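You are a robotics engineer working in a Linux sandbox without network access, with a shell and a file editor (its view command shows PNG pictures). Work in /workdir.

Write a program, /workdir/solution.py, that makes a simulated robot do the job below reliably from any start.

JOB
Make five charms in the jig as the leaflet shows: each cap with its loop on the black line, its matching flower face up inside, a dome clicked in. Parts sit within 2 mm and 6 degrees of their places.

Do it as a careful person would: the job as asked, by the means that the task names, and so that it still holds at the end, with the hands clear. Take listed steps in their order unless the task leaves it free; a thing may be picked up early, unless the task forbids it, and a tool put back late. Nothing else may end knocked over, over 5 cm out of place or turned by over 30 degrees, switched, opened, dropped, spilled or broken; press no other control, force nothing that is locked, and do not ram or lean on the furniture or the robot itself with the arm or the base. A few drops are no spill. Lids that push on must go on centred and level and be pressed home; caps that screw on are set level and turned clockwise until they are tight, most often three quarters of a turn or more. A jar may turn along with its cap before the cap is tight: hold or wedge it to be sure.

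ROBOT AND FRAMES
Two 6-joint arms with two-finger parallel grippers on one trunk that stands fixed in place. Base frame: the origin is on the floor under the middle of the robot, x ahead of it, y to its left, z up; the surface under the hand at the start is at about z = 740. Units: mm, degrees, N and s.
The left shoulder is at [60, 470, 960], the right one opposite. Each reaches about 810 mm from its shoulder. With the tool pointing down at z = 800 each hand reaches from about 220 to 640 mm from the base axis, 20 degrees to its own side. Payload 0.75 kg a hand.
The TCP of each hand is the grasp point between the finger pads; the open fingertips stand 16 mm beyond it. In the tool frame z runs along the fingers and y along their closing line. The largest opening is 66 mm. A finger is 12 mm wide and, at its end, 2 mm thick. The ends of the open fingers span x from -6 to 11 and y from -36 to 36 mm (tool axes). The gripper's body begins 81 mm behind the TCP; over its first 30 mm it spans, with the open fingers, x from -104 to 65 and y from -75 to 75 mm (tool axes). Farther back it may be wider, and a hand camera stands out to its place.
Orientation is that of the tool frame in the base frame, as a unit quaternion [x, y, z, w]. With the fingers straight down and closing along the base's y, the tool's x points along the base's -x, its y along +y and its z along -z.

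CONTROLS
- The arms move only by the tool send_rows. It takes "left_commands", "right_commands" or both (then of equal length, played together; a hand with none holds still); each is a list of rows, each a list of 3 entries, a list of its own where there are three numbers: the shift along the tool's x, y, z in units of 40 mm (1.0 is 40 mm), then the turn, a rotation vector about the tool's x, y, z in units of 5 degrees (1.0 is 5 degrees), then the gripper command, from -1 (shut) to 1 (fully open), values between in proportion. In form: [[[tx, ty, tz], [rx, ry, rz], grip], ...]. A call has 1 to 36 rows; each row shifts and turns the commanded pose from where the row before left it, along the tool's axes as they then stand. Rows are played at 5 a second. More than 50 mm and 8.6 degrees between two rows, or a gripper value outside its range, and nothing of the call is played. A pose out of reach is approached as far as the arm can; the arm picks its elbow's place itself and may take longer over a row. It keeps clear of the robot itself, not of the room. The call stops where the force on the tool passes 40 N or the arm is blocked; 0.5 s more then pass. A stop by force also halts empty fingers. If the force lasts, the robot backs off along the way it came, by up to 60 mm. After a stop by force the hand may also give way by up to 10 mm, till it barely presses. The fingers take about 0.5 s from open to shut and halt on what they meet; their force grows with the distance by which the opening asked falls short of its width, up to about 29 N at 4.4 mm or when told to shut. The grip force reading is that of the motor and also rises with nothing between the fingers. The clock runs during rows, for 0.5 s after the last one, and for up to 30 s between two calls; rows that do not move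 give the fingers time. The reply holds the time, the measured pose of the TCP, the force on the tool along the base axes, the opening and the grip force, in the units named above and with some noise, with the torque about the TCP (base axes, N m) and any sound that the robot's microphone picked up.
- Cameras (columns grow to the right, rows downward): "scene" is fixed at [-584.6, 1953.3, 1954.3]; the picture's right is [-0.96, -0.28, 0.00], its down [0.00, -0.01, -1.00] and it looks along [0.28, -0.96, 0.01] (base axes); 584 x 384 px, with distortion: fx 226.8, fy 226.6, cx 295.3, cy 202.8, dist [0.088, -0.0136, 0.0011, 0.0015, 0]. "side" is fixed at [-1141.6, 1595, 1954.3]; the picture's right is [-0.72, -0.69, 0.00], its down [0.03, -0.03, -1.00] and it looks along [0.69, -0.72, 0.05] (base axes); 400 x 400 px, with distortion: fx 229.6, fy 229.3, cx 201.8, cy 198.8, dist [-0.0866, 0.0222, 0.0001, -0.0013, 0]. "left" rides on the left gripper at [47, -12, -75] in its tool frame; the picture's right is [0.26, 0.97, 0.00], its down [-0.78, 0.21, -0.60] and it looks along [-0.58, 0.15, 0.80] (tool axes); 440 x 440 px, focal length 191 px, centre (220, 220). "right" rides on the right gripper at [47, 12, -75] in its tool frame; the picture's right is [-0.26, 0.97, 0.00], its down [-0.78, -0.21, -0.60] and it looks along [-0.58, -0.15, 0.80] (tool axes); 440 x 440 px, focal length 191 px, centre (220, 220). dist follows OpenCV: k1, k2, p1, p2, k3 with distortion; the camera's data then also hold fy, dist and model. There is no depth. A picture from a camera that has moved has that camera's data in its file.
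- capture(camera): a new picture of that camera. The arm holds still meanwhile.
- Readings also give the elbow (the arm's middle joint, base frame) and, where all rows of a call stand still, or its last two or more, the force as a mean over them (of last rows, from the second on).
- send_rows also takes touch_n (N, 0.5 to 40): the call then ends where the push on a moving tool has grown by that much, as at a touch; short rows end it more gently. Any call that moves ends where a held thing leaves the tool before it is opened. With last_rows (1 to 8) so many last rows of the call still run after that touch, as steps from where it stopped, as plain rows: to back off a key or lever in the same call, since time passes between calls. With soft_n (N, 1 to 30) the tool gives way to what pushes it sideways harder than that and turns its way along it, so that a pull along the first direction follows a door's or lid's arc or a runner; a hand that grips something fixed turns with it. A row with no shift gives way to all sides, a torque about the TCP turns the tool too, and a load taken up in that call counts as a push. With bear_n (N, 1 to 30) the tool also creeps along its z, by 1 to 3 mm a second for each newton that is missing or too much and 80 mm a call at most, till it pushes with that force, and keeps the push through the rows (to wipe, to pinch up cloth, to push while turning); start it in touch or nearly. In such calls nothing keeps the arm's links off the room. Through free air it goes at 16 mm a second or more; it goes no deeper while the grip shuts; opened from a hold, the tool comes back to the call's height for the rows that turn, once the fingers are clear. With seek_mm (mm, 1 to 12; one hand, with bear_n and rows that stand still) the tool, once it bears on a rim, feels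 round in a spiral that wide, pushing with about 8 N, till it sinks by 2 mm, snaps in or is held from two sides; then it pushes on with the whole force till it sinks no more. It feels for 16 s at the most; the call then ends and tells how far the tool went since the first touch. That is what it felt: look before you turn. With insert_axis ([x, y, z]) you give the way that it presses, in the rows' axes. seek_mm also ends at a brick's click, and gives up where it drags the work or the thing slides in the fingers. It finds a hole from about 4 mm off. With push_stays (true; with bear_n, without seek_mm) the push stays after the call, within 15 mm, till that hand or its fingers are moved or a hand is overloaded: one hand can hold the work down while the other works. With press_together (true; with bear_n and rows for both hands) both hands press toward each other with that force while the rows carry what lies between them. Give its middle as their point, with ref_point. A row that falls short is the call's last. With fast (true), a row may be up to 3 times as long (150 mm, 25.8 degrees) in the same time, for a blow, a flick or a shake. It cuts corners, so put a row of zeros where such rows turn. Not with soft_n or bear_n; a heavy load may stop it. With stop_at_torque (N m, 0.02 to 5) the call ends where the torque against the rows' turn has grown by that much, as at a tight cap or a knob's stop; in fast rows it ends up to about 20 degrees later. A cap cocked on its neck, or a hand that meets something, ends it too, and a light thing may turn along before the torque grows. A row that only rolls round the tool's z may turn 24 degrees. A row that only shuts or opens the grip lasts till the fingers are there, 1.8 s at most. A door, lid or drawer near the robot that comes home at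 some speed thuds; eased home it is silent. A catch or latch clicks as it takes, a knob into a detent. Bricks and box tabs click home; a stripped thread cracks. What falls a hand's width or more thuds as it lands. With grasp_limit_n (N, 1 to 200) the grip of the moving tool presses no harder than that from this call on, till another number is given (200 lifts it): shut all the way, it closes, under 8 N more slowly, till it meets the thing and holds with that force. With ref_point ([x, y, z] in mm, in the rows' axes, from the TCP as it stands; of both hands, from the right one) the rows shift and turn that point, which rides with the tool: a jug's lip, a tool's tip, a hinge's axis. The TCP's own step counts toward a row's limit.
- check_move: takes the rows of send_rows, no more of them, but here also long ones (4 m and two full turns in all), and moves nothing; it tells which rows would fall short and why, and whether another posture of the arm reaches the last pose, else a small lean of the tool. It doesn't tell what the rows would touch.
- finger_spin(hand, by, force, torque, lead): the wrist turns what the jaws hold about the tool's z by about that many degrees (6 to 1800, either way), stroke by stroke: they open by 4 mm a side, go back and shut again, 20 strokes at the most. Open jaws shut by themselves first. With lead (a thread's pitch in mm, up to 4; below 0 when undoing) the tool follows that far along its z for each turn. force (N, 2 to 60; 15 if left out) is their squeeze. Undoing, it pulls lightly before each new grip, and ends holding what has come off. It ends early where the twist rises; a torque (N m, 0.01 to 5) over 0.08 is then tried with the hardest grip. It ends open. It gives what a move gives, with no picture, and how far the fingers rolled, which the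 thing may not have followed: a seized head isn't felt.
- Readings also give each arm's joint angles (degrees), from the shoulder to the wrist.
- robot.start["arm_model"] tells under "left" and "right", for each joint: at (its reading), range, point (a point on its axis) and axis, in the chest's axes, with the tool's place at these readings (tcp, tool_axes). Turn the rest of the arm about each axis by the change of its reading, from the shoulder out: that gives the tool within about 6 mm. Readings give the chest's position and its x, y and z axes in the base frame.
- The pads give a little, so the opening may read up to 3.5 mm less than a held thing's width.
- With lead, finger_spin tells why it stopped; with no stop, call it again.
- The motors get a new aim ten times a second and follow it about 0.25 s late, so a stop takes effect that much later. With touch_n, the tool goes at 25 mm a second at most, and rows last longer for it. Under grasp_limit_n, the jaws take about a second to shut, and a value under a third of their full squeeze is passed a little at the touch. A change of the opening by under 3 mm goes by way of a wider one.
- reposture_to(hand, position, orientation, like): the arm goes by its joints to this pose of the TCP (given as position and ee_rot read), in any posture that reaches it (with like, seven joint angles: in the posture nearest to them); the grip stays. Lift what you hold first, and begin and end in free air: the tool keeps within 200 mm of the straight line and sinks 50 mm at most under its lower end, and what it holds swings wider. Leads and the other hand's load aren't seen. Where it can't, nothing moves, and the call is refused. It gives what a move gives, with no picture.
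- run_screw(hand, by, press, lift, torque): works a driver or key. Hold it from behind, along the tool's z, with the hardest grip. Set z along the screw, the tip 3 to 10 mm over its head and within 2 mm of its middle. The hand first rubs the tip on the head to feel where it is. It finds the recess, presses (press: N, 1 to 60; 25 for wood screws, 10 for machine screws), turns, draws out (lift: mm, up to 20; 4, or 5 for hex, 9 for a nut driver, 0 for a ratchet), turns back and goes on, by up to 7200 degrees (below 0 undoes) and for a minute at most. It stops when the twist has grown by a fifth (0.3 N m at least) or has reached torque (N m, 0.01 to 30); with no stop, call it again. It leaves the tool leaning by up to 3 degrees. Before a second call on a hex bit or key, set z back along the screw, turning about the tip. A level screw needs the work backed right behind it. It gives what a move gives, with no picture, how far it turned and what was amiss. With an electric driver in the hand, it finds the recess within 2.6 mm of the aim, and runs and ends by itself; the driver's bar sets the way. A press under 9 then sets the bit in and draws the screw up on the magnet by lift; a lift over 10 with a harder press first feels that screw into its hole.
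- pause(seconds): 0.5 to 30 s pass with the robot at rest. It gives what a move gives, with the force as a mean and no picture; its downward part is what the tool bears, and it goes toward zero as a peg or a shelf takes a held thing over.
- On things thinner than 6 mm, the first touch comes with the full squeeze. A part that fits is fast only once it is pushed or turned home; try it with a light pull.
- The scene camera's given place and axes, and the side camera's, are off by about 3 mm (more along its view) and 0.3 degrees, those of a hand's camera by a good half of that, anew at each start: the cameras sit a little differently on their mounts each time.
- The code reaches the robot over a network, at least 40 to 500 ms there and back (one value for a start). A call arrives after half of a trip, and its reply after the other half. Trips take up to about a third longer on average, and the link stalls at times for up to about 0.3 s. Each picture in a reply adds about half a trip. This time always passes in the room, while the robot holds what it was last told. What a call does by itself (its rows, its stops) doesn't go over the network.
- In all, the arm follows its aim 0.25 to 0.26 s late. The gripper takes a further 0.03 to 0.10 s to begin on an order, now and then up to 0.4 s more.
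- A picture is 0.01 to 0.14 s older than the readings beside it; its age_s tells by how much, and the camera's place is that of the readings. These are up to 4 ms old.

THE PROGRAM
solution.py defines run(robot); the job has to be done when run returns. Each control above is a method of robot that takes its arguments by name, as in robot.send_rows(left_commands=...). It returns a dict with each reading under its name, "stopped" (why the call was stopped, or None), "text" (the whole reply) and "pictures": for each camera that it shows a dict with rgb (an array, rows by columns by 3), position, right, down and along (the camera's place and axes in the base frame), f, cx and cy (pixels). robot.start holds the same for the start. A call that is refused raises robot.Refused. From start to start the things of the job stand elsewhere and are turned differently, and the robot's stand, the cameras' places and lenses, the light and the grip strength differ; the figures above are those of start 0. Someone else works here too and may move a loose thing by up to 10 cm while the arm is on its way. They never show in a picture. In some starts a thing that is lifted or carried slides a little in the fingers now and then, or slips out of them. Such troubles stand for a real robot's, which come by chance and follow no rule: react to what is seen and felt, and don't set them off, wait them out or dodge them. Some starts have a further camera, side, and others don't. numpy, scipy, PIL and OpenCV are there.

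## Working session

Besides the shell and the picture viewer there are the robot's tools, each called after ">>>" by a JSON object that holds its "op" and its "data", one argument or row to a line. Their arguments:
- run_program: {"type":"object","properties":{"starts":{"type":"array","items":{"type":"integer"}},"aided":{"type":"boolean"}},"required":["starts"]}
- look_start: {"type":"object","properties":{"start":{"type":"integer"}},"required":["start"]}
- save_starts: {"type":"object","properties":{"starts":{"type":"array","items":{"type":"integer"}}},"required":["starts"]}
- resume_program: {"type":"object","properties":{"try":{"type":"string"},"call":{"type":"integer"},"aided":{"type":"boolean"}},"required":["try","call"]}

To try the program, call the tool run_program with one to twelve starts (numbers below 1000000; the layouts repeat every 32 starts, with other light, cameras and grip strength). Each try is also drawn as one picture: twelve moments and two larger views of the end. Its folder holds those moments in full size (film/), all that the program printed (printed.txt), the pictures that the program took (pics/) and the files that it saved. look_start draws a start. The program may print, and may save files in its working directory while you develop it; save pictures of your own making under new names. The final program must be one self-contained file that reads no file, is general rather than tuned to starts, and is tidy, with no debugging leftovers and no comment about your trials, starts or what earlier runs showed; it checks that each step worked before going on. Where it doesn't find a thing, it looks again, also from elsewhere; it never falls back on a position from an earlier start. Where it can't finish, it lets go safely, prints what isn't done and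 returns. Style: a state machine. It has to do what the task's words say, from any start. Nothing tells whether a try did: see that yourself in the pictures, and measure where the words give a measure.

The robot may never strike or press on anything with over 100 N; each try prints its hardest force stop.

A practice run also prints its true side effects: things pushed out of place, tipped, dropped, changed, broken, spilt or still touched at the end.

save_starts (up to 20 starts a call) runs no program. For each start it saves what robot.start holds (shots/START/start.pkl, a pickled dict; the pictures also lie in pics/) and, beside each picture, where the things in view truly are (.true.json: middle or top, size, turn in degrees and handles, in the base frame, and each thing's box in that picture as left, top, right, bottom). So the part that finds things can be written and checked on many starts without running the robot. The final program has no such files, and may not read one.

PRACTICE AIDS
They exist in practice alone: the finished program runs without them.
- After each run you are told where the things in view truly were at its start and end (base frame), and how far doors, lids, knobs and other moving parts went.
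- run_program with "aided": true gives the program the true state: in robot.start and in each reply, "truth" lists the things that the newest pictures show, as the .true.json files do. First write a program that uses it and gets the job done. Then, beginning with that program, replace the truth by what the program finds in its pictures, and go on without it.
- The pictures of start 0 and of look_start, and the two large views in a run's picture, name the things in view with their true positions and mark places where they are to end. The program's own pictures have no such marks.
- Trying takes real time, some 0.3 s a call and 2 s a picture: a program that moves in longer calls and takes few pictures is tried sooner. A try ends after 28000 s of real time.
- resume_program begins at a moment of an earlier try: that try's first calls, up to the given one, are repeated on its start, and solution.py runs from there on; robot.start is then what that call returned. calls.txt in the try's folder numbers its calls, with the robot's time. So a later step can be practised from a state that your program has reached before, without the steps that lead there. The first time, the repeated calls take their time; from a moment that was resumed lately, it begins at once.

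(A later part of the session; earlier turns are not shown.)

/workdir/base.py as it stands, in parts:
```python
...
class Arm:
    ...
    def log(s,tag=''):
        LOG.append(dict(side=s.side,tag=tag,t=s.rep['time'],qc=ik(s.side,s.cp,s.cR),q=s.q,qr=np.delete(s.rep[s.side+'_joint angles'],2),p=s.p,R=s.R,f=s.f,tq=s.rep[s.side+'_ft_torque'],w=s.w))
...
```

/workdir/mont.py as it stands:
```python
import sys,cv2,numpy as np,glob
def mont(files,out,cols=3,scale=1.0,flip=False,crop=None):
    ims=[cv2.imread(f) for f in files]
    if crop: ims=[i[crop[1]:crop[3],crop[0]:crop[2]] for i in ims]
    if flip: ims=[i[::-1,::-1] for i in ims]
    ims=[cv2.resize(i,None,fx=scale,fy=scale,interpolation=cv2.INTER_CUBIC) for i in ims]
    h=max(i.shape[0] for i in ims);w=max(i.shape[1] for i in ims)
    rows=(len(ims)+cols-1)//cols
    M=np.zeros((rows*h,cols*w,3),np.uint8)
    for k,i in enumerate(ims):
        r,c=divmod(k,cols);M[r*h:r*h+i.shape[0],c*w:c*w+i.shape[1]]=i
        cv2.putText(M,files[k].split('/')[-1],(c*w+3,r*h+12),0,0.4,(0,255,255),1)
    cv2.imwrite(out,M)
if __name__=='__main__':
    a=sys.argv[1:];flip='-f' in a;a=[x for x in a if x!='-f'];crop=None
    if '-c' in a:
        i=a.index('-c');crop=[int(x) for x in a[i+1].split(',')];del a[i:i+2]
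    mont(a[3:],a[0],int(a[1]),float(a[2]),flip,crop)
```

View /workdir/v/a.png

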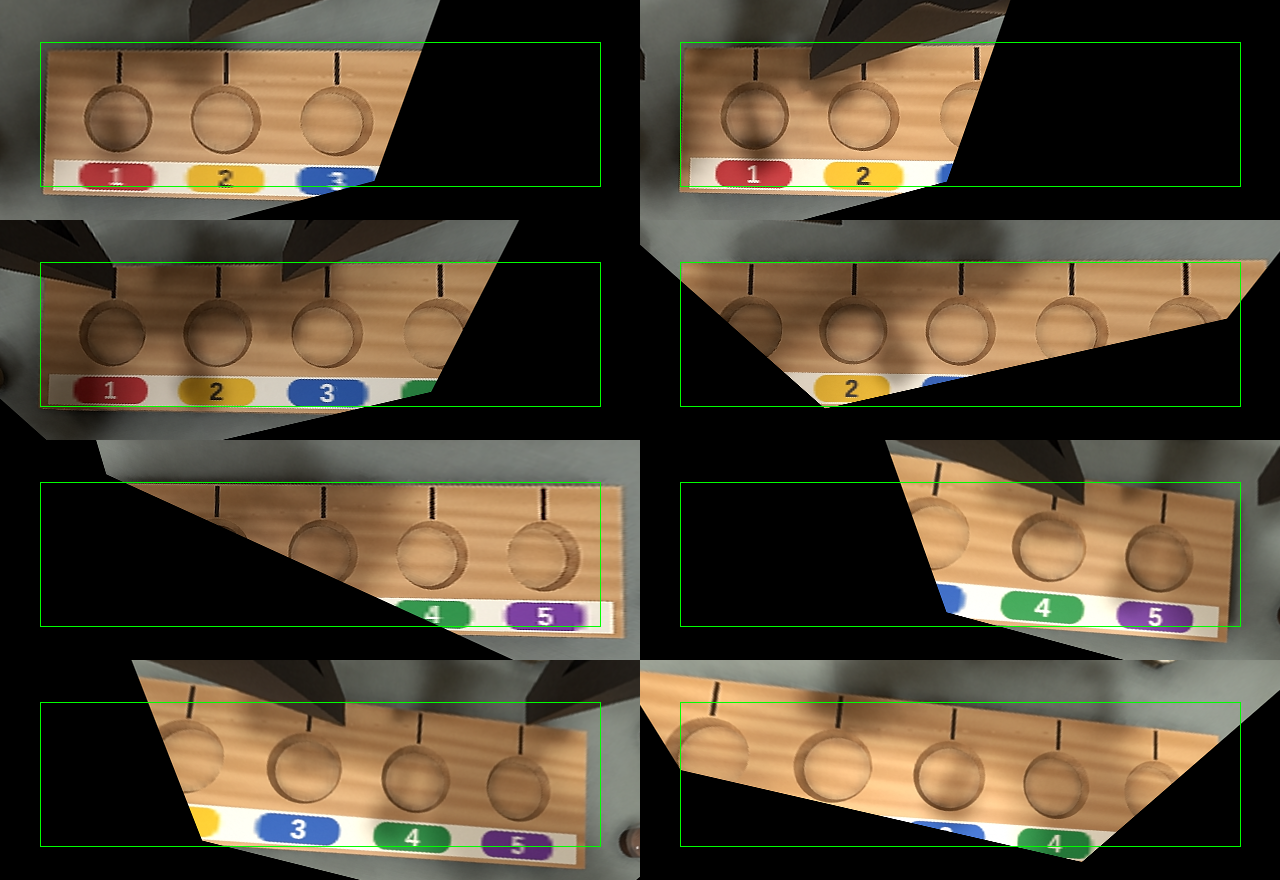

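>>> {"op": "save_starts", "data": {
  "starts": [33,65,97,129,1001,2002,3003,4004,55555,66666,777777,888888,999999,123456,234567,345678]
}}

```text
shots/33: start.pkl, pics/000_scene.true.json, pics/000_right.true.json, pics/000_left.true.json, pics/000_side.true.json
shots/65: start.pkl, pics/000_scene.true.json, pics/000_right.true.json, pics/000_left.true.json, pics/000_side.true.json
shots/97: start.pkl, pics/000_scene.true.json, pics/000_right.true.json, pics/000_left.true.json, pics/000_side.true.json
shots/129: start.pkl, pics/000_scene.true.json, pics/000_right.true.json, pics/000_left.true.json, pics/000_side.true.json
shots/1001: start.pkl, pics/000_scene.true.json, pics/000_right.true.json, pics/000_left.true.json, pics/000_side.true.json
shots/2002: start.pkl, pics/000_scene.true.json, pics/000_right.true.json, pics/000_left.true.json, pics/000_side.true.json
shots/3003: start.pkl, pics/000_scene.true.json, pics/000_right.true.json, pics/000_left.true.json, pics/000_side.true.json
shots/4004: start.pkl, pics/000_scene.true.json, pics/000_right.true.json, pics/000_left.true.json, pics/000_side.true.json
shots/55555: start.pkl, pics/000_scene.true.json, pics/000_right.true.json, pics/000_left.true.json, pics/000_side.true.json
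shots/66666: start.pkl, pics/000_scene.true.json, pics/000_right.true.json, pics/000_left.true.json, pics/000_side.true.json
shots/777777: start.pkl, pics/000_scene.true.json, pics/000_right.true.json, pics/000_left.true.json, pics/000_side.true.json
shots/888888: start.pkl, pics/000_scene.true.json, pics/000_right.true.json, pics/000_left.true.json, pics/000_side.true.json
shots/999999: start.pkl, pics/000_scene.true.json, pics/000_right.true.json, pics/000_left.true.json, pics/000_side.true.json
shots/123456: start.pkl, pics/000_scene.true.json, pics/000_right.true.json, pics/000_left.true.json, pics/000_side.true.json
shots/234567: start.pkl, pics/000_scene.true.json, pics/000_right.true.json, pics/000_left.true.json, pics/000_side.true.json
shots/345678: start.pkl, pics/000_scene.true.json, pics/000_right.true.json, pics/000_left.true.json, pics/000_side.true.json
```

```bash
cd /workdir; python3 - <<'E'
exec(open('/workdir/base.py').read())
import glob
S=[33, 65, 97, 129, 1001, 2002, 3003, 4004, 55555, 66666, 777777, 888888, 999999, 123456, 234567, 345678]
for s in S:
  d=pickle.load(open(f'/workdir/shots/{s}/start.pkl','rb'))
  c=d['pictures']['left'];R=Rot.from_quat(d['left_ee_rot']).as_matrix()
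  T={t['name']:t for f in glob.glob(f'shots/{s}/pics/*.true.json') for t in json.load(open(f))['things']}
  print(s,s%32,list(d['pictures']),[ (d['pictures'][k]['f'],d['pictures'][k]['cx'],d['pictures'][k].get('dist')) for k in ('left','right')],R.T@(c['position']-d['left_position']),T['charm jig']['centre'],T['charm jig']['yaw'],T['charms project board']['centre'])
E
python3 mont.py -f v/a.png 6 0.6 shots/{33,65,97,129,1001,2002,3003,4004,55555,66666,777777,888888}/pics/000_left.png shots/{33,65,97,129,1001,2002,3003,4004,55555,66666,777777,888888}/pics/000_right.png
```

```text
33 1 ['scene', 'right', 'left', 'side'] [(191.0, 220.0, None), (191.0, 220.0, None)] [ 48.1  -12.28 -75.09] [483.0, -25.0, 760.0] -90.0 [540.0, -25.0, 748.0]
65 1 ['scene', 'right', 'left', 'side'] [(191.0, 220.0, None), (191.0, 220.0, None)] [ 47.41 -12.72 -75.68] [483.0, -25.0, 760.0] -90.0 [540.0, -25.0, 748.0]
97 1 ['scene', 'right', 'left', 'side'] [(191.0, 220.0, None), (191.0, 220.0, None)] [ 46.9  -12.08 -75.39] [483.0, -25.0, 760.0] -90.0 [540.0, -25.0, 748.0]
129 1 ['scene', 'right', 'left', 'side'] [(191.0, 220.0, None), (191.0, 220.0, None)] [ 47.31 -12.07 -75.6 ] [483.0, -25.0, 760.0] -90.0 [540.0, -25.0, 748.0]
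1001 9 ['scene', 'right', 'left', 'side'] [(191.0, 220.0, None), (191.0, 220.0, None)] [ 46.73 -12.48 -75.52] [483.0, -75.0, 760.0] -90.0 [540.0, -75.0, 748.0]
2002 18 ['scene', 'right', 'left', 'side'] [(191.0, 220.0, None), (191.0, 220.0, None)] [ 46.98 -12.27 -75.59] [418.0, -179.0, 756.0] -78.0 [590.0, -25.0, 748.0]
3003 27 ['scene', 'right', 'left', 'side'] [(191.0, 220.0, None), (191.0, 220.0, None)] [ 46.76 -12.82 -75.69] [418.0, -115.0, 756.0] -98.0 [590.0, -75.0, 748.0]
4004 4 ['scene', 'right', 'left', 'side'] [(191.0, 220.0, None), (191.0, 220.0, None)] [ 47.11 -12.07 -75.6 ] [397.0, -9.0, 759.0] -157.0 [540.0, -25.0, 748.0]
55555 3 ['scene', 'right', 'left', 'side'] [(191.0, 220.0, None), (191.0, 220.0, None)] [ 47.38 -12.47 -75.61] [404.0, -129.0, 759.0] 50.0 [540.0, -125.0, 748.0]
66666 10 ['scene', 'right', 'left', 'side'] [(191.0, 220.0, None), (191.0, 220.0, None)] [ 47.41 -12.17 -75.6 ] [410.0, -20.0, 759.0] -131.0 [540.0, -25.0, 748.0]
777777 17 ['scene', 'right', 'left', 'side'] [(191.0, 220.0, None), (191.0, 220.0, None)] [ 47.58 -12.48 -75.5 ] [399.0, -55.0, 759.0] -131.0 [540.0, -25.0, 748.0]
888888 24 ['scene', 'right', 'left', 'side'] [(191.0, 220.0, None), (191.0, 220.0, None)] [ 46.48 -12.32 -75.74] [441.0, -68.0, 758.0] 155.0 [590.0, -75.0, 748.0]
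999999 31 ['scene', 'right', 'left', 'side'] [(191.0, 220.0, None), (191.0, 220.0, None)] [ 47.31 -12.07 -75.99] [429.0, -91.0, 757.0] 66.0 [590.0, -75.0, 748.0]
123456 0 ['scene', 'right', 'left', 'side'] [(191.0, 220.0, None), (191.0, 220.0, None)] [ 47.14 -11.93 -75.67] [405.0, 74.0, 759.0] 180.0 [540.0, -25.0, 748.0]
234567 7 ['scene', 'right', 'left', 'side'] [(191.0, 220.0, None), (191.0, 220.0, None)] [ 47.14 -12.58 -75.66] [446.0, 35.0, 759.0] -175.0 [590.0, -25.0, 748.0]
345678 14 ['scene', 'right', 'left', 'side'] [(191.0, 220.0, None), (191.0, 220.0, None)] [ 47.28 -12.27 -75.69] [386.0, -42.0, 758.0] 43.0 [540.0, -75.0, 748.0]
```

View /workdir/v/a.png

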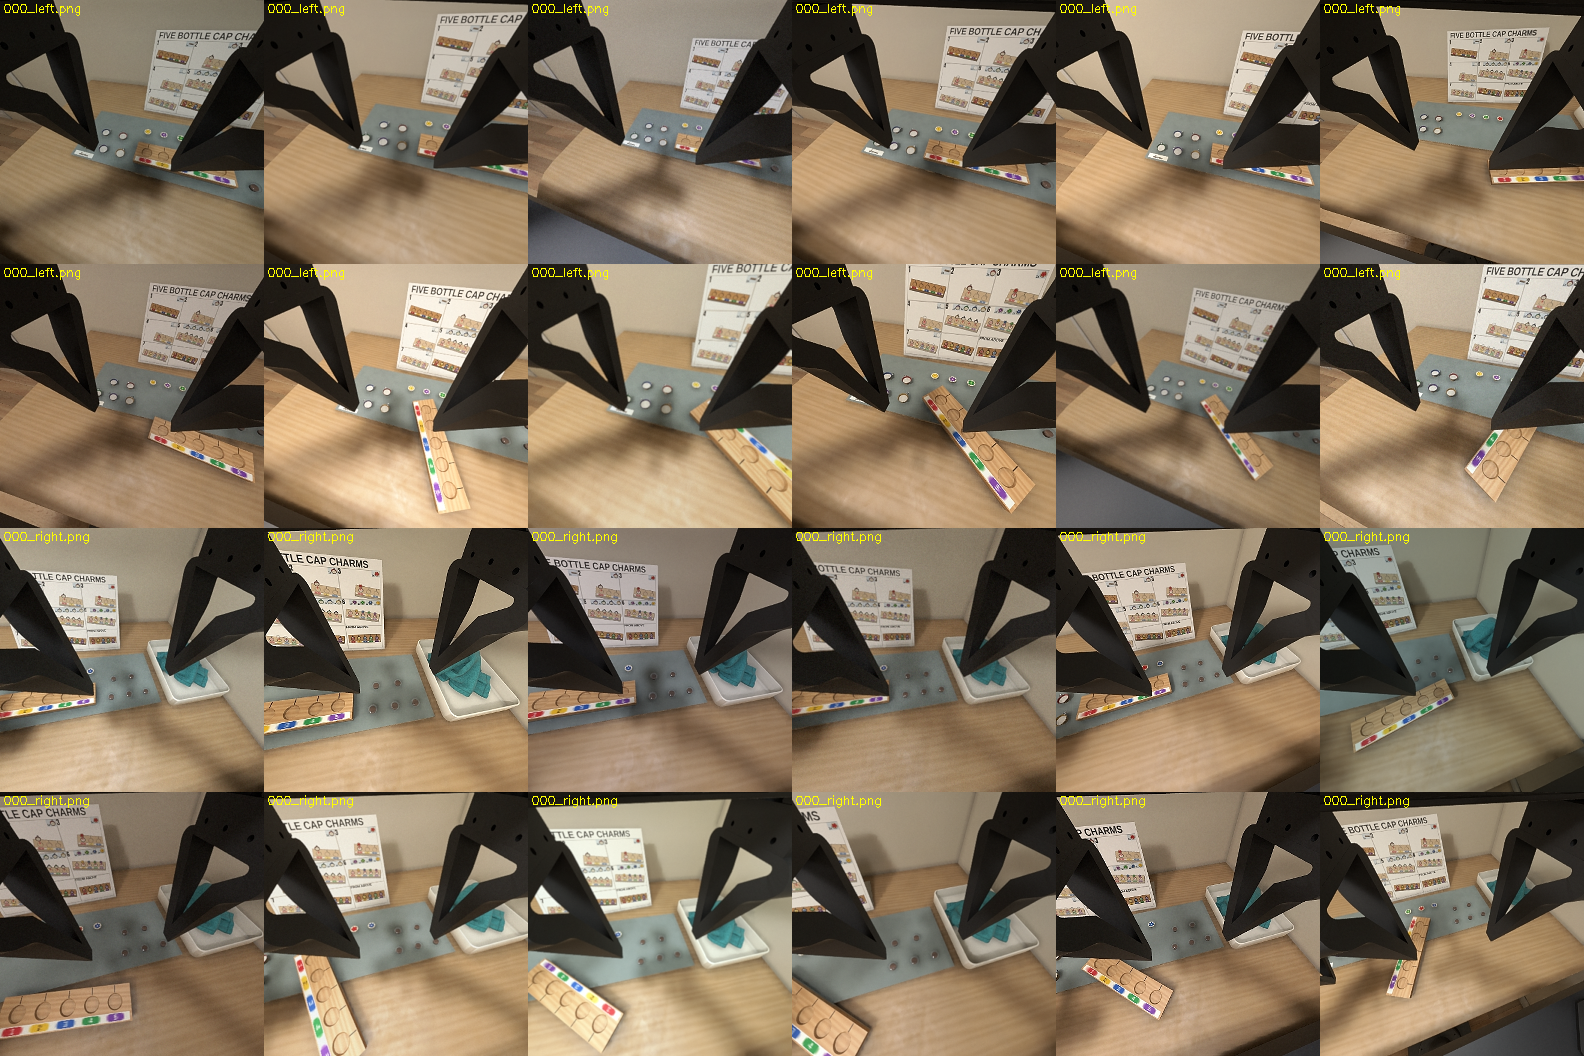

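```bash
cd /workdir; cat > t1.py <<'E'
exec(open('base.py').read())
S=[1,33, 65, 97, 129, 2002, 4004,66666]
rows=[]
for side,box in (('left',(140,140,300,220)),('right',(140,140,300,220))):
    ims=[]
    for s in S:
        im=cv2.imread(f'shots/{s}/pics/000_{side}.png')[box[1]:box[3],box[0]:box[2]]
        im=(255*(im/255.)**.6).astype('u1')
        im=cv2.resize(im,None,fx=2.5,fy=2.5,interpolation=cv2.INTER_CUBIC)
        for x in range(0,400,50): cv2.line(im,(x,0),(x,200),(0,255,0),1)
        for y in range(0,200,50): cv2.line(im,(0,y),(400,y),(0,255,0),1)
        ims.append(im)
    rows+= [np.hstack(ims[:4]),np.hstack(ims[4:])]
cv2.imwrite('v/a.png',np.vstack(rows))
L=[l for l in pickle.load(open('runs/007_start1/log.pkl','rb')) if 'pic' in l and l['tag']=='fing']
ims=[]
for l in L[:6]:
    print(l['w'])
    im=l['pic']['rgb'][140:290,140:300,::-1]
    im=(255*(im/255.)**.45).astype('u1')
    im=cv2.resize(im,None,fx=3.3,fy=3.3,interpolation=cv2.INTER_CUBIC);ims.append(im)
cv2.imwrite('v/b.png',np.vstack([np.hstack(ims[:3]),np.hstack(ims[3:])]))
E
python3 t1.py
```

```text
66.0
49.9
32.9
25.1
13.1
0.0
```

View /workdir/v/a.png

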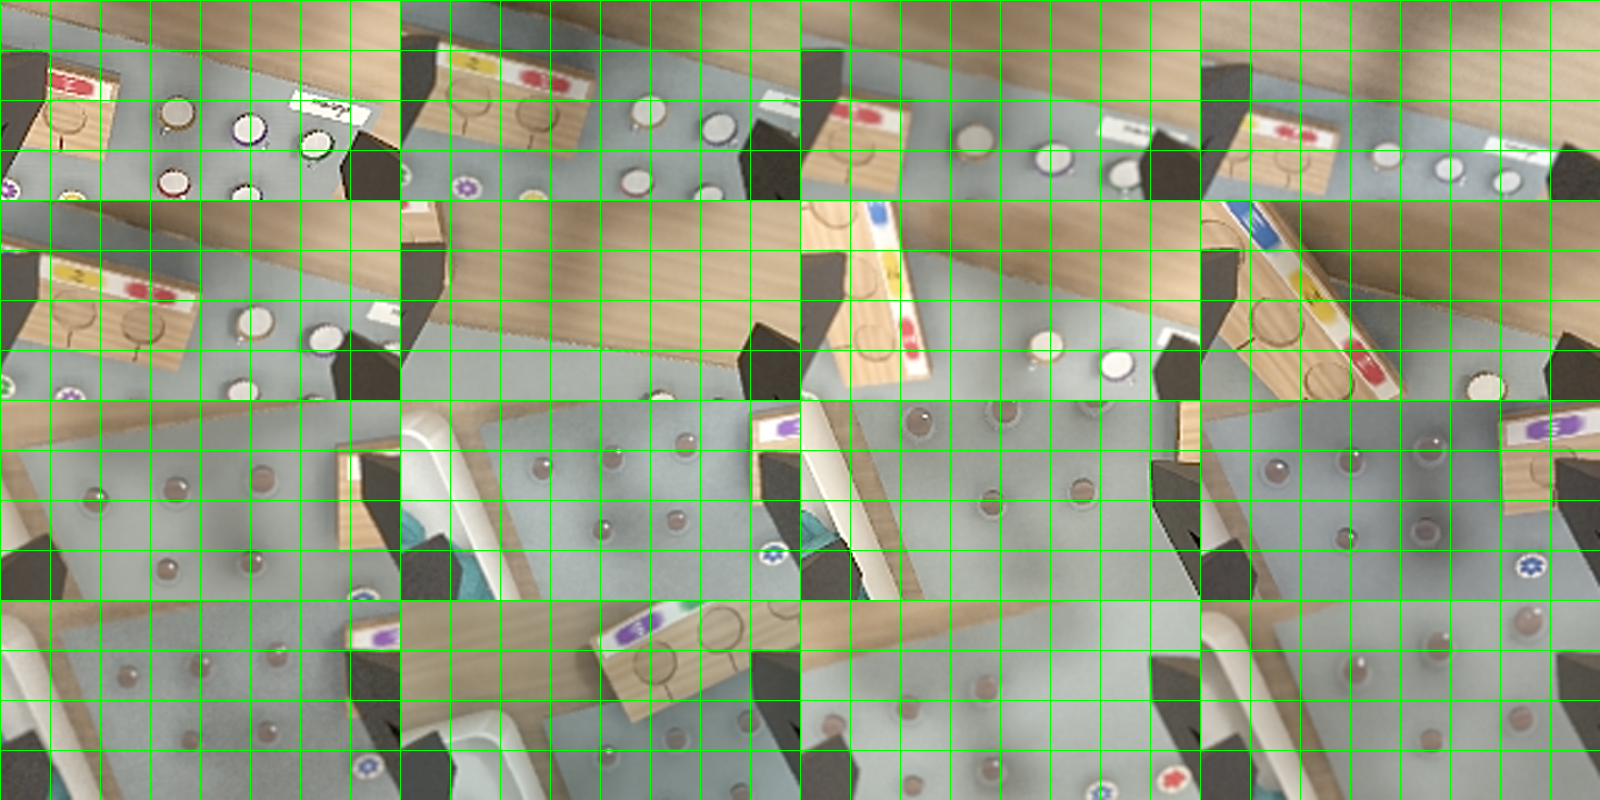

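View /workdir/v/b.png

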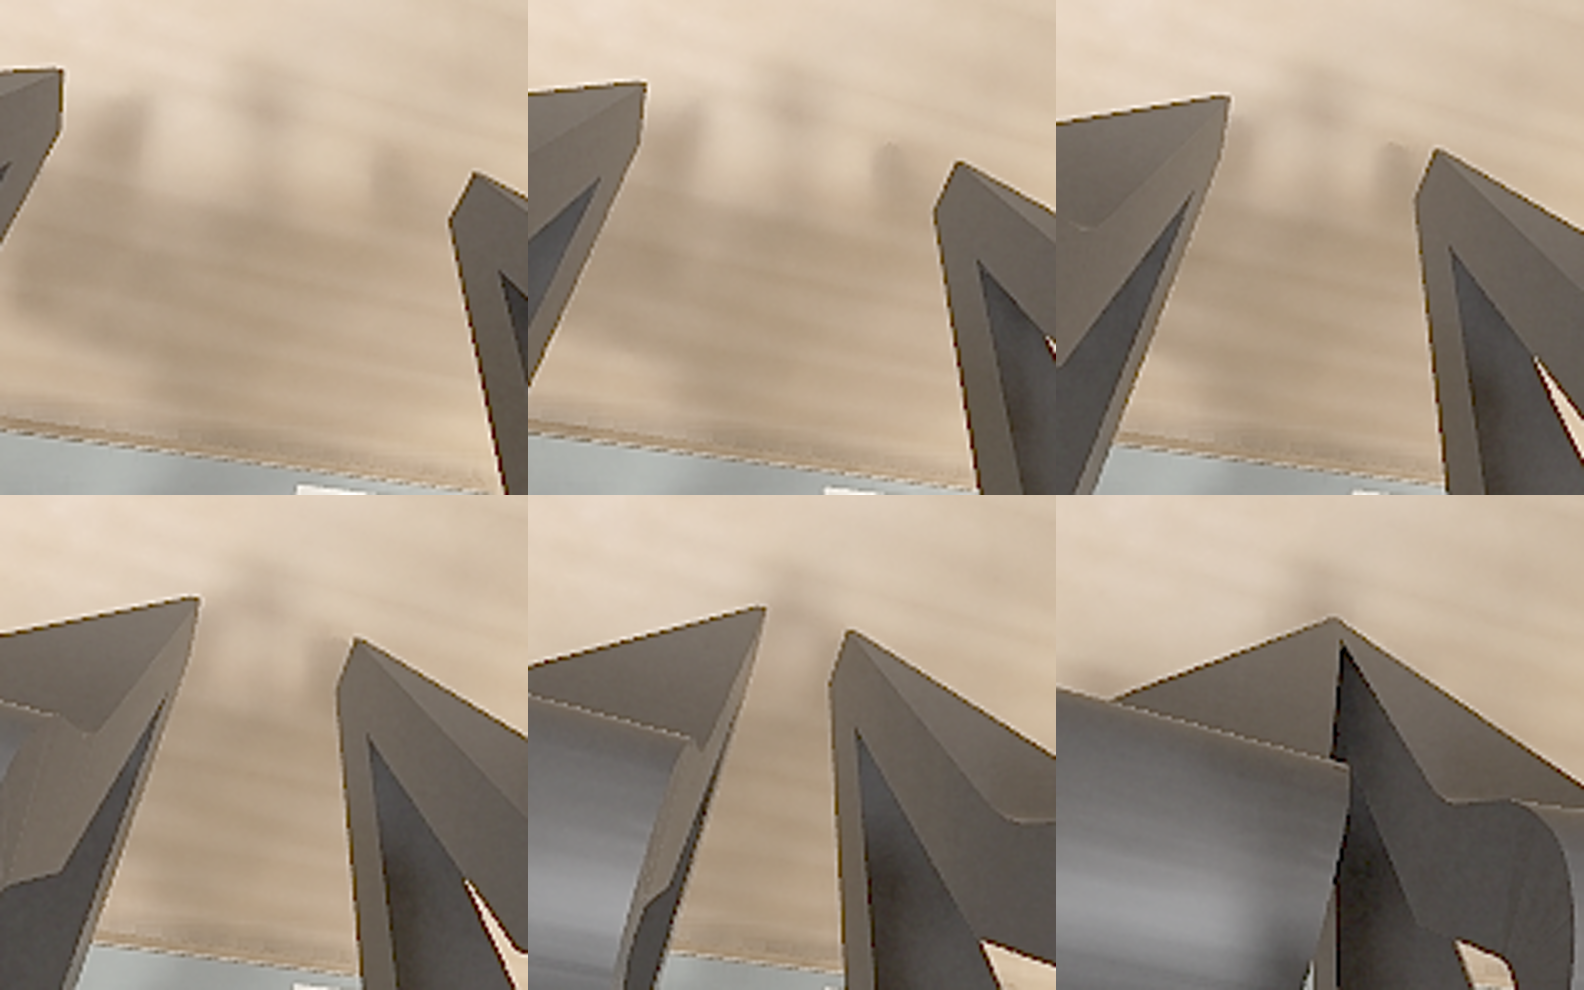

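```bash
cd /workdir; cat > vis0.py <<'E'
from scipy.optimize import least_squares
def rot(v): return cv2.Rodrigues(np.radians(np.asarray(v,float)))[0]
def rotvec(R): return Rot.from_matrix(R).as_rotvec(degrees=True)
def pose(R=None,p=(0,0,0)):
    T=np.eye(4);T[:3,3]=p
    if R is not None: T[:3,:3]=R
    return T
def inv(T): return pose(T[:3,:3].T,-T[:3,:3].T@T[:3,3])
def apply(T,P): return np.asarray(P,float)@T[:3,:3].T+T[:3,3]
def ortho(M):
    u,_,v=np.linalg.svd(M);return u@v
def campose(p): return pose(ortho(np.array([p['right'],p['down'],p['along']]).T),p['position'])
def proj(P): return 219.5+191*P[...,:2]/np.maximum(P[...,2:],1.)
def sample(img,uv):
    s=uv.shape[:-1];m=uv.reshape(s[0],-1,2).astype('f4')
    return cv2.remap(img,m[...,0],m[...,1],cv2.INTER_LINEAR,borderMode=cv2.BORDER_REPLICATE).reshape(*s,-1)
def search(img,uv,n,w,reach,thr=.04):
    t=np.arange(-reach-1,reach+1.01,.5);tan=n[:,::-1]*[1,-1]
    pr=sum(sample(img,uv[:,None]+t[None,:,None]*n[:,None]+k*tan[:,None]) for k in(-1,0,1))/3
    g=np.einsum('nmc,nc->nm',pr,w);b=pr.mean(2)
    d=(g[:,4:]-g[:,:-4])/(np.mean(b,1,keepdims=True)+10);t=t[2:-2]
    i=np.argmax(d*np.exp(-.5*(t/reach)**2)**.5,1);r=np.arange(len(i))
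    j=np.clip(i,1,len(t)-2);a,c,e=d[r,j-1],d[r,j],d[r,j+1]
    off=t[j]+.5*np.clip(.5*(a-e)/np.minimum(a-2*c+e,-1e-9),-1,1)
    ok=(i==j)&(c>thr)&(uv.min(1)>4)&(uv.max(1)<435)
    return off,ok,c
def seg(a,b,n):
    a,b=np.array(a,float),np.array(b,float);s=(np.arange(n)+.5)/n
    return a+s[:,None]*(b-a),np.tile((b-a)/np.linalg.norm(b-a),(n,1))
def arc(c,r,n,a0=0,a1=360):
    a=np.radians(a0+(np.arange(n)+.5)/n*(a1-a0));z=0*a
    return np.array(c,float)+r*np.c_[np.cos(a),np.sin(a),z],np.c_[-np.sin(a),np.cos(a),z]
def uvn(T,P,D):
    uv=proj(apply(T,P));t=proj(apply(T,P+.1*D))-uv;t/=np.linalg.norm(t,axis=1,keepdims=True)
    return uv,t[:,::-1]*[-1,1]
def show(img,pts,scale=2,box=None):
    im=cv2.resize(np.clip(img,0,255).astype('u1')[...,::-1],None,fx=scale,fy=scale,interpolation=cv2.INTER_CUBIC).copy()
    for uv,col in pts:
        for u,v in uv: cv2.circle(im,(int((u+.5)*scale*16),int((v+.5)*scale*16)),12,col,-1,cv2.LINE_AA,4)
    if box: im=im[int(box[1]*scale):int(box[3]*scale),int(box[0]*scale):int(box[2]*scale)]
    return im
def grid(ims,cols):
    ims=ims+[0*ims[0]]*(-len(ims)%cols)
    return np.vstack([np.hstack(ims[i:i+cols]) for i in range(0,len(ims),cols)])
E
cat > t_fing.py <<'E'
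exec(open('base.py').read());exec(open('vis0.py').read())
import glob
# nominal mount
M={}
for side in('left','right'):
    Ts=[]
    for f in glob.glob('shots/*/start.pkl'):
        d=pickle.load(open(f,'rb'));T=pose(Rot.from_quat(d[side+'_ee_rot']).as_matrix(),d[side+'_position'])
        Ts.append(inv(T)@campose(d['pictures'][side]))
    T=np.mean(Ts,0);M[side]=pose(ortho(T[:3,:3]),T[:3,3]);print(side,np.round(M[side],4).tolist(),np.std(Ts,0)[:3,3], Rot.from_matrix(M[side][:3,:3]).as_euler('ZYZ',degrees=True))
pickle.dump(M,open('mount.pkl','wb'))
for uv,y in(((159.1,161.2),-33),((158.5,179.4),-33),((283.9,192.7),33),((276.1,206.7),33)):
    d=M['left'][:3,:3]@np.r_[(np.array(uv)-220)/191,1];c=M['left'][:3,3]
    print(c+d*(y-c[1])/d[1], c+d*(16-c[2])/d[2])
def model(m,w):
    # m: xfront,xback,z,back slope, outer slope x,y , y inner offset
    out=[]
    for s in(-1,1):
        y=s*(w/2+m[6])
        for k,(a,b,n) in enumerate((([m[0]-1.2,y,m[2]],[m[1]+1.2,y,m[2]],6),([m[1]-3*m[3],y,m[2]-3],[m[1]-30*m[3],y,m[2]-30],14),([m[0]+3*m[4],y+s*(m[7]+3*m[5]),m[2]-3],[m[0]+18*m[4],y+s*(m[7]+18*m[5]),m[2]-18],14))):
            P,D=seg(a,b,n);out.append((P,D*s*(1 if k<2 else -1)))
    return np.vstack([o[0] for o in out]),np.vstack([o[1] for o in out])
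data=[]
for l in pickle.load(open('runs/007_start1/log.pkl','rb')):
    if 'pic' in l and l['tag']=='fing' and l['w']>20: data.append((l['side'],'1',l['pic']['rgb'].astype('f4'),l['w']))
for f in sorted(glob.glob('shots/*/start.pkl')):
    d=pickle.load(open(f,'rb'))
    for side in M: data.append((side,f.split('/')[1],d['pictures'][side]['rgb'].astype('f4'),66.))
keys=sorted({d[:2] for d in data});off=np.zeros((len(keys),6))
m=np.array([4,-6,16,.4,.4,.5,0,0.3])
def Tc(side,o): return inv(pose(rot(o[3:]),o[:3])@pose(None,M[side][:3,3])@pose(M[side][:3,:3]))
for it,reach in enumerate((12,10,8,6,4,3,2,2)):
    obs=[]
    for side,k,img,w in data:
        i=keys.index((side,k));uv,n=uvn(Tc(side,off[i]),*model(m,w))
        o,ok,c=search(img,uv,n,np.ones((len(uv),3))/3,reach,.15);obs.append((side,i,w,uv+o[:,None]*n,n,ok))
    def res(x):
        m=x[:8];O=np.c_[x[8:].reshape(-1,3),np.zeros((len(keys),3))];r=[]
        for side,i,w,tg,n,ok in obs: r.append((((proj(apply(Tc(side,O[i]),model(m,w)[0]))-tg)*n).sum(1))*ok)
        return np.r_[np.concatenate(r),O[:,:3].ravel()/1.7*.5]
    from scipy.sparse import lil_matrix
    n1=len(obs[0][3]);S=lil_matrix((n1*len(obs)+3*len(keys),8+3*len(keys)))
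    for j,o in enumerate(obs): S[j*n1:(j+1)*n1,:8]=1;S[j*n1:(j+1)*n1,8+3*o[1]:11+3*o[1]]=1
    for j in range(3*len(keys)): S[n1*len(obs)+j,8+j]=1
    s=least_squares(res,np.r_[m,off[:,:3].ravel()],loss='cauchy',f_scale=max(.5,reach/4),jac_sparsity=S,max_nfev=15)
    m=s.x[:8];off[:,:3]=s.x[8:].reshape(-1,3)
    print(m,np.median(np.abs(s.fun[s.fun!=0])),np.mean([o[5].mean() for o in obs]))
for side in M:
    o=off[[i for i,k in enumerate(keys) if k[0]==side]];print(side,o.mean(0),o.std(0),off[keys.index((side,'1'))])
ims=[]
for (side,k,img,w),o in list(zip(data,obs))[:16:2]:
    uv,n=uvn(Tc(side,off[o[1]]),*model(m,w));ims.append(show(img,[(uv,(0,255,0)),(o[3][o[5]],(0,0,255))],2,(120,140,320,300)))
cv2.imwrite('v/a.png',grid(ims,4))
E
python3 t_fing.py
```

```text
left [[0.2561, -0.7759, -0.5765, 47.1927], [0.9666, 0.2058, 0.1525, -12.4954], [0.0003, -0.5964, 0.8027, -75.5894], [0.0, 0.0, 0.0, 1.0]] [0.32 0.29 0.15] [165.18  36.61 -90.03]
right [[-0.2565, -0.7756, -0.5768, 47.2146], [0.9665, -0.2058, -0.1531, 12.5053], [0.0001, -0.5968, 0.8024, -76.0122], [0.0, 0.0, 0.0, 1.0]] [0.26 0.28 0.17] [-165.13   36.64  -90.01]
[  7.93 -33.    16.74] [  8.25 -32.84  16.  ]
[ -2.85 -33.    18.54] [ -1.5  -32.45  16.  ]
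[ 8.48 33.   14.89] [ 8.01 33.56 16.  ]
[-1.01 33.   15.41] [-1.32 33.3  16.  ]
[ 5.98 -5.77 16.58 -0.07  0.37  0.7   0.94  0.42] 1.951657355172498 0.9428733031674208
[ 6.22 -5.79 16.7   0.02  0.29  0.67  0.96  0.42] 1.8232847400761374 0.995616515837104
[ 6.39 -5.71 16.8   0.05  0.28  0.63  1.    0.44] 1.7280100870627102 0.9916572398190044
[ 8.15 -5.34 17.38  0.09  0.17  0.32  1.17  0.61] 1.3212654576108656 0.9656391402714933
[ 8.11 -5.3  17.39  0.09  0.19  0.35  1.09  0.59] 1.1078061492605695 0.8946549773755655
[ 8.05 -5.22 17.4   0.07  0.22  0.3   1.06  0.54] 0.9174723746565865 0.8059954751131222
[ 7.97 -5.1  17.38  0.08  0.22  0.32  1.06  0.48] 0.6004876035437108 0.6561085972850679
[ 7.84 -5.01 17.38  0.08  0.21  0.38  1.02  0.44] 0.5578382175978511 0.6628959276018099
left [-0.06  0.03 -0.03  0.    0.    0.  ] [0.16 0.18 0.05 0.   0.   0.  ] [-0.05 -0.33 -0.07  0.    0.    0.  ]
right [-0.02  0.01 -0.01  0.    0.    0.  ] [0.21 0.21 0.06 0.   0.   0.  ] [ 0.9  -0.99  0.19  0.    0.    0.  ]
```

View /workdir/v/a.png

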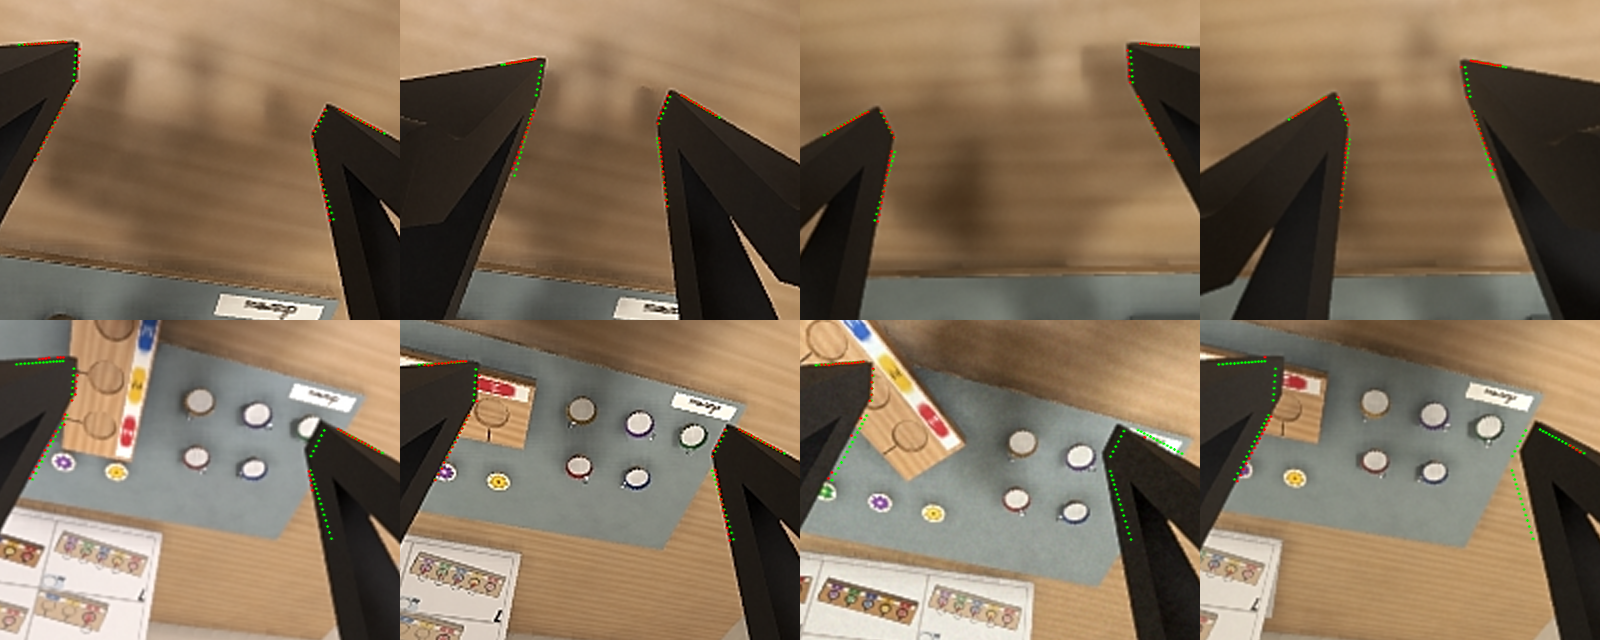

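```bash
cd /workdir; cat >> vis0.py <<'E'
def ba(fun,g,loc,idx,scale,gp=None,lp=None,iters=4,g0=None):
    # fun(j,g,l)->residuals of observation j with local block idx[j]
    g=g.copy();loc=loc.copy();ng=len(g);nl=loc.shape[1];N=ng+loc.size
    g0=g.copy() if g0 is None else g0
    for _ in range(iters):
        H=np.eye(N)*1e-6;b=np.zeros(N);allr=[]
        for j,i in enumerate(idx):
            x=np.r_[g,loc[i]];r=fun(j,g,loc[i]);J=np.zeros((len(r),len(x)))
            for k in range(len(x)):
                y=x.copy();y[k]+=1e-3;J[:,k]=(fun(j,y[:ng],y[ng:])-r)/1e-3
            w=1/(1+(r/scale)**2);I=np.r_[np.arange(ng),ng+i*nl+np.arange(nl)]
            H[np.ix_(I,I)]+=J.T@(J*w[:,None]);b[I]+=J.T@(r*w);allr.append(r)
        if gp is not None: H[np.arange(ng),np.arange(ng)]+=1/gp**2;b[:ng]+=(g-g0)/gp**2
        if lp is not None: I=np.arange(ng,N);pp=np.tile(1/lp**2,len(loc));H[I,I]+=pp;b[ng:]+=loc.ravel()*pp
        d=np.linalg.solve(H,-b);g+=d[:ng];loc+=d[ng:].reshape(loc.shape)
    return g,loc,allr
E
python3 - <<'E'
s=open('/workdir/t_fing.py').read()
a=s.index("    def res(x):");b=s.index("for side in M:\n    o=off")
s=s[:a]+'''    def res(j,m,o):
        side,i,w,tg,n,ok=obs[j];return (((proj(apply(Tc(side,o),model(m,w)[0]))-tg)*n).sum(1))*ok
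    m,off,r=ba(res,m,off,[o[1] for o in obs],max(.5,reach/4),gp=np.array([9,9,9,1,1,1,.01,.01]),lp=np.array([1.7]*3+[.17]*3),iters=2)
    r=np.concatenate(r);print(m,np.median(np.abs(r[r!=0])),np.mean([o[5].mean() for o in obs]))
'''+s[b:]
s=s.replace("m=np.array([4,-6,16,.4,.4,.5,0,0.3])","m=np.array([8,-1.5,16,.4,.3,.4,0,0.3])").replace("def Tc(side,o): return inv(pose(rot(o[3:]),o[:3])@pose(None,M[side][:3,3])@pose(M[side][:3,:3]))","def Tc(side,o): return inv(pose(rot(o[3:])@M[side][:3,:3],o[:3]+M[side][:3,3]))")
open('/workdir/t_fing.py','w').write(s)
E
python3 t_fing.py | tail -5
```

```text
[ 8.96 -1.18 15.65  0.18  0.22  0.39  0.05  0.3 ] 0.1940169159686441 0.9961821266968325
[ 8.99 -1.11 15.56  0.19  0.21  0.43  0.05  0.3 ] 0.17035482478656427 0.9934954751131221
[ 8.99 -1.09 15.54  0.2   0.2   0.43  0.05  0.3 ] 0.1554871924133273 0.9912330316742082
left [-0.03  0.45 -0.24  0.06 -0.   -0.06] [1.35 0.97 1.62 0.03 0.02 0.05] [ 0.37 -0.18 -0.8   0.08  0.02 -0.04]
right [ 0.03 -0.18  0.24 -0.07  0.    0.06] [1.15 0.97 1.45 0.03 0.02 0.05] [ 1.12 -1.08  0.05 -0.1   0.03  0.18]
```

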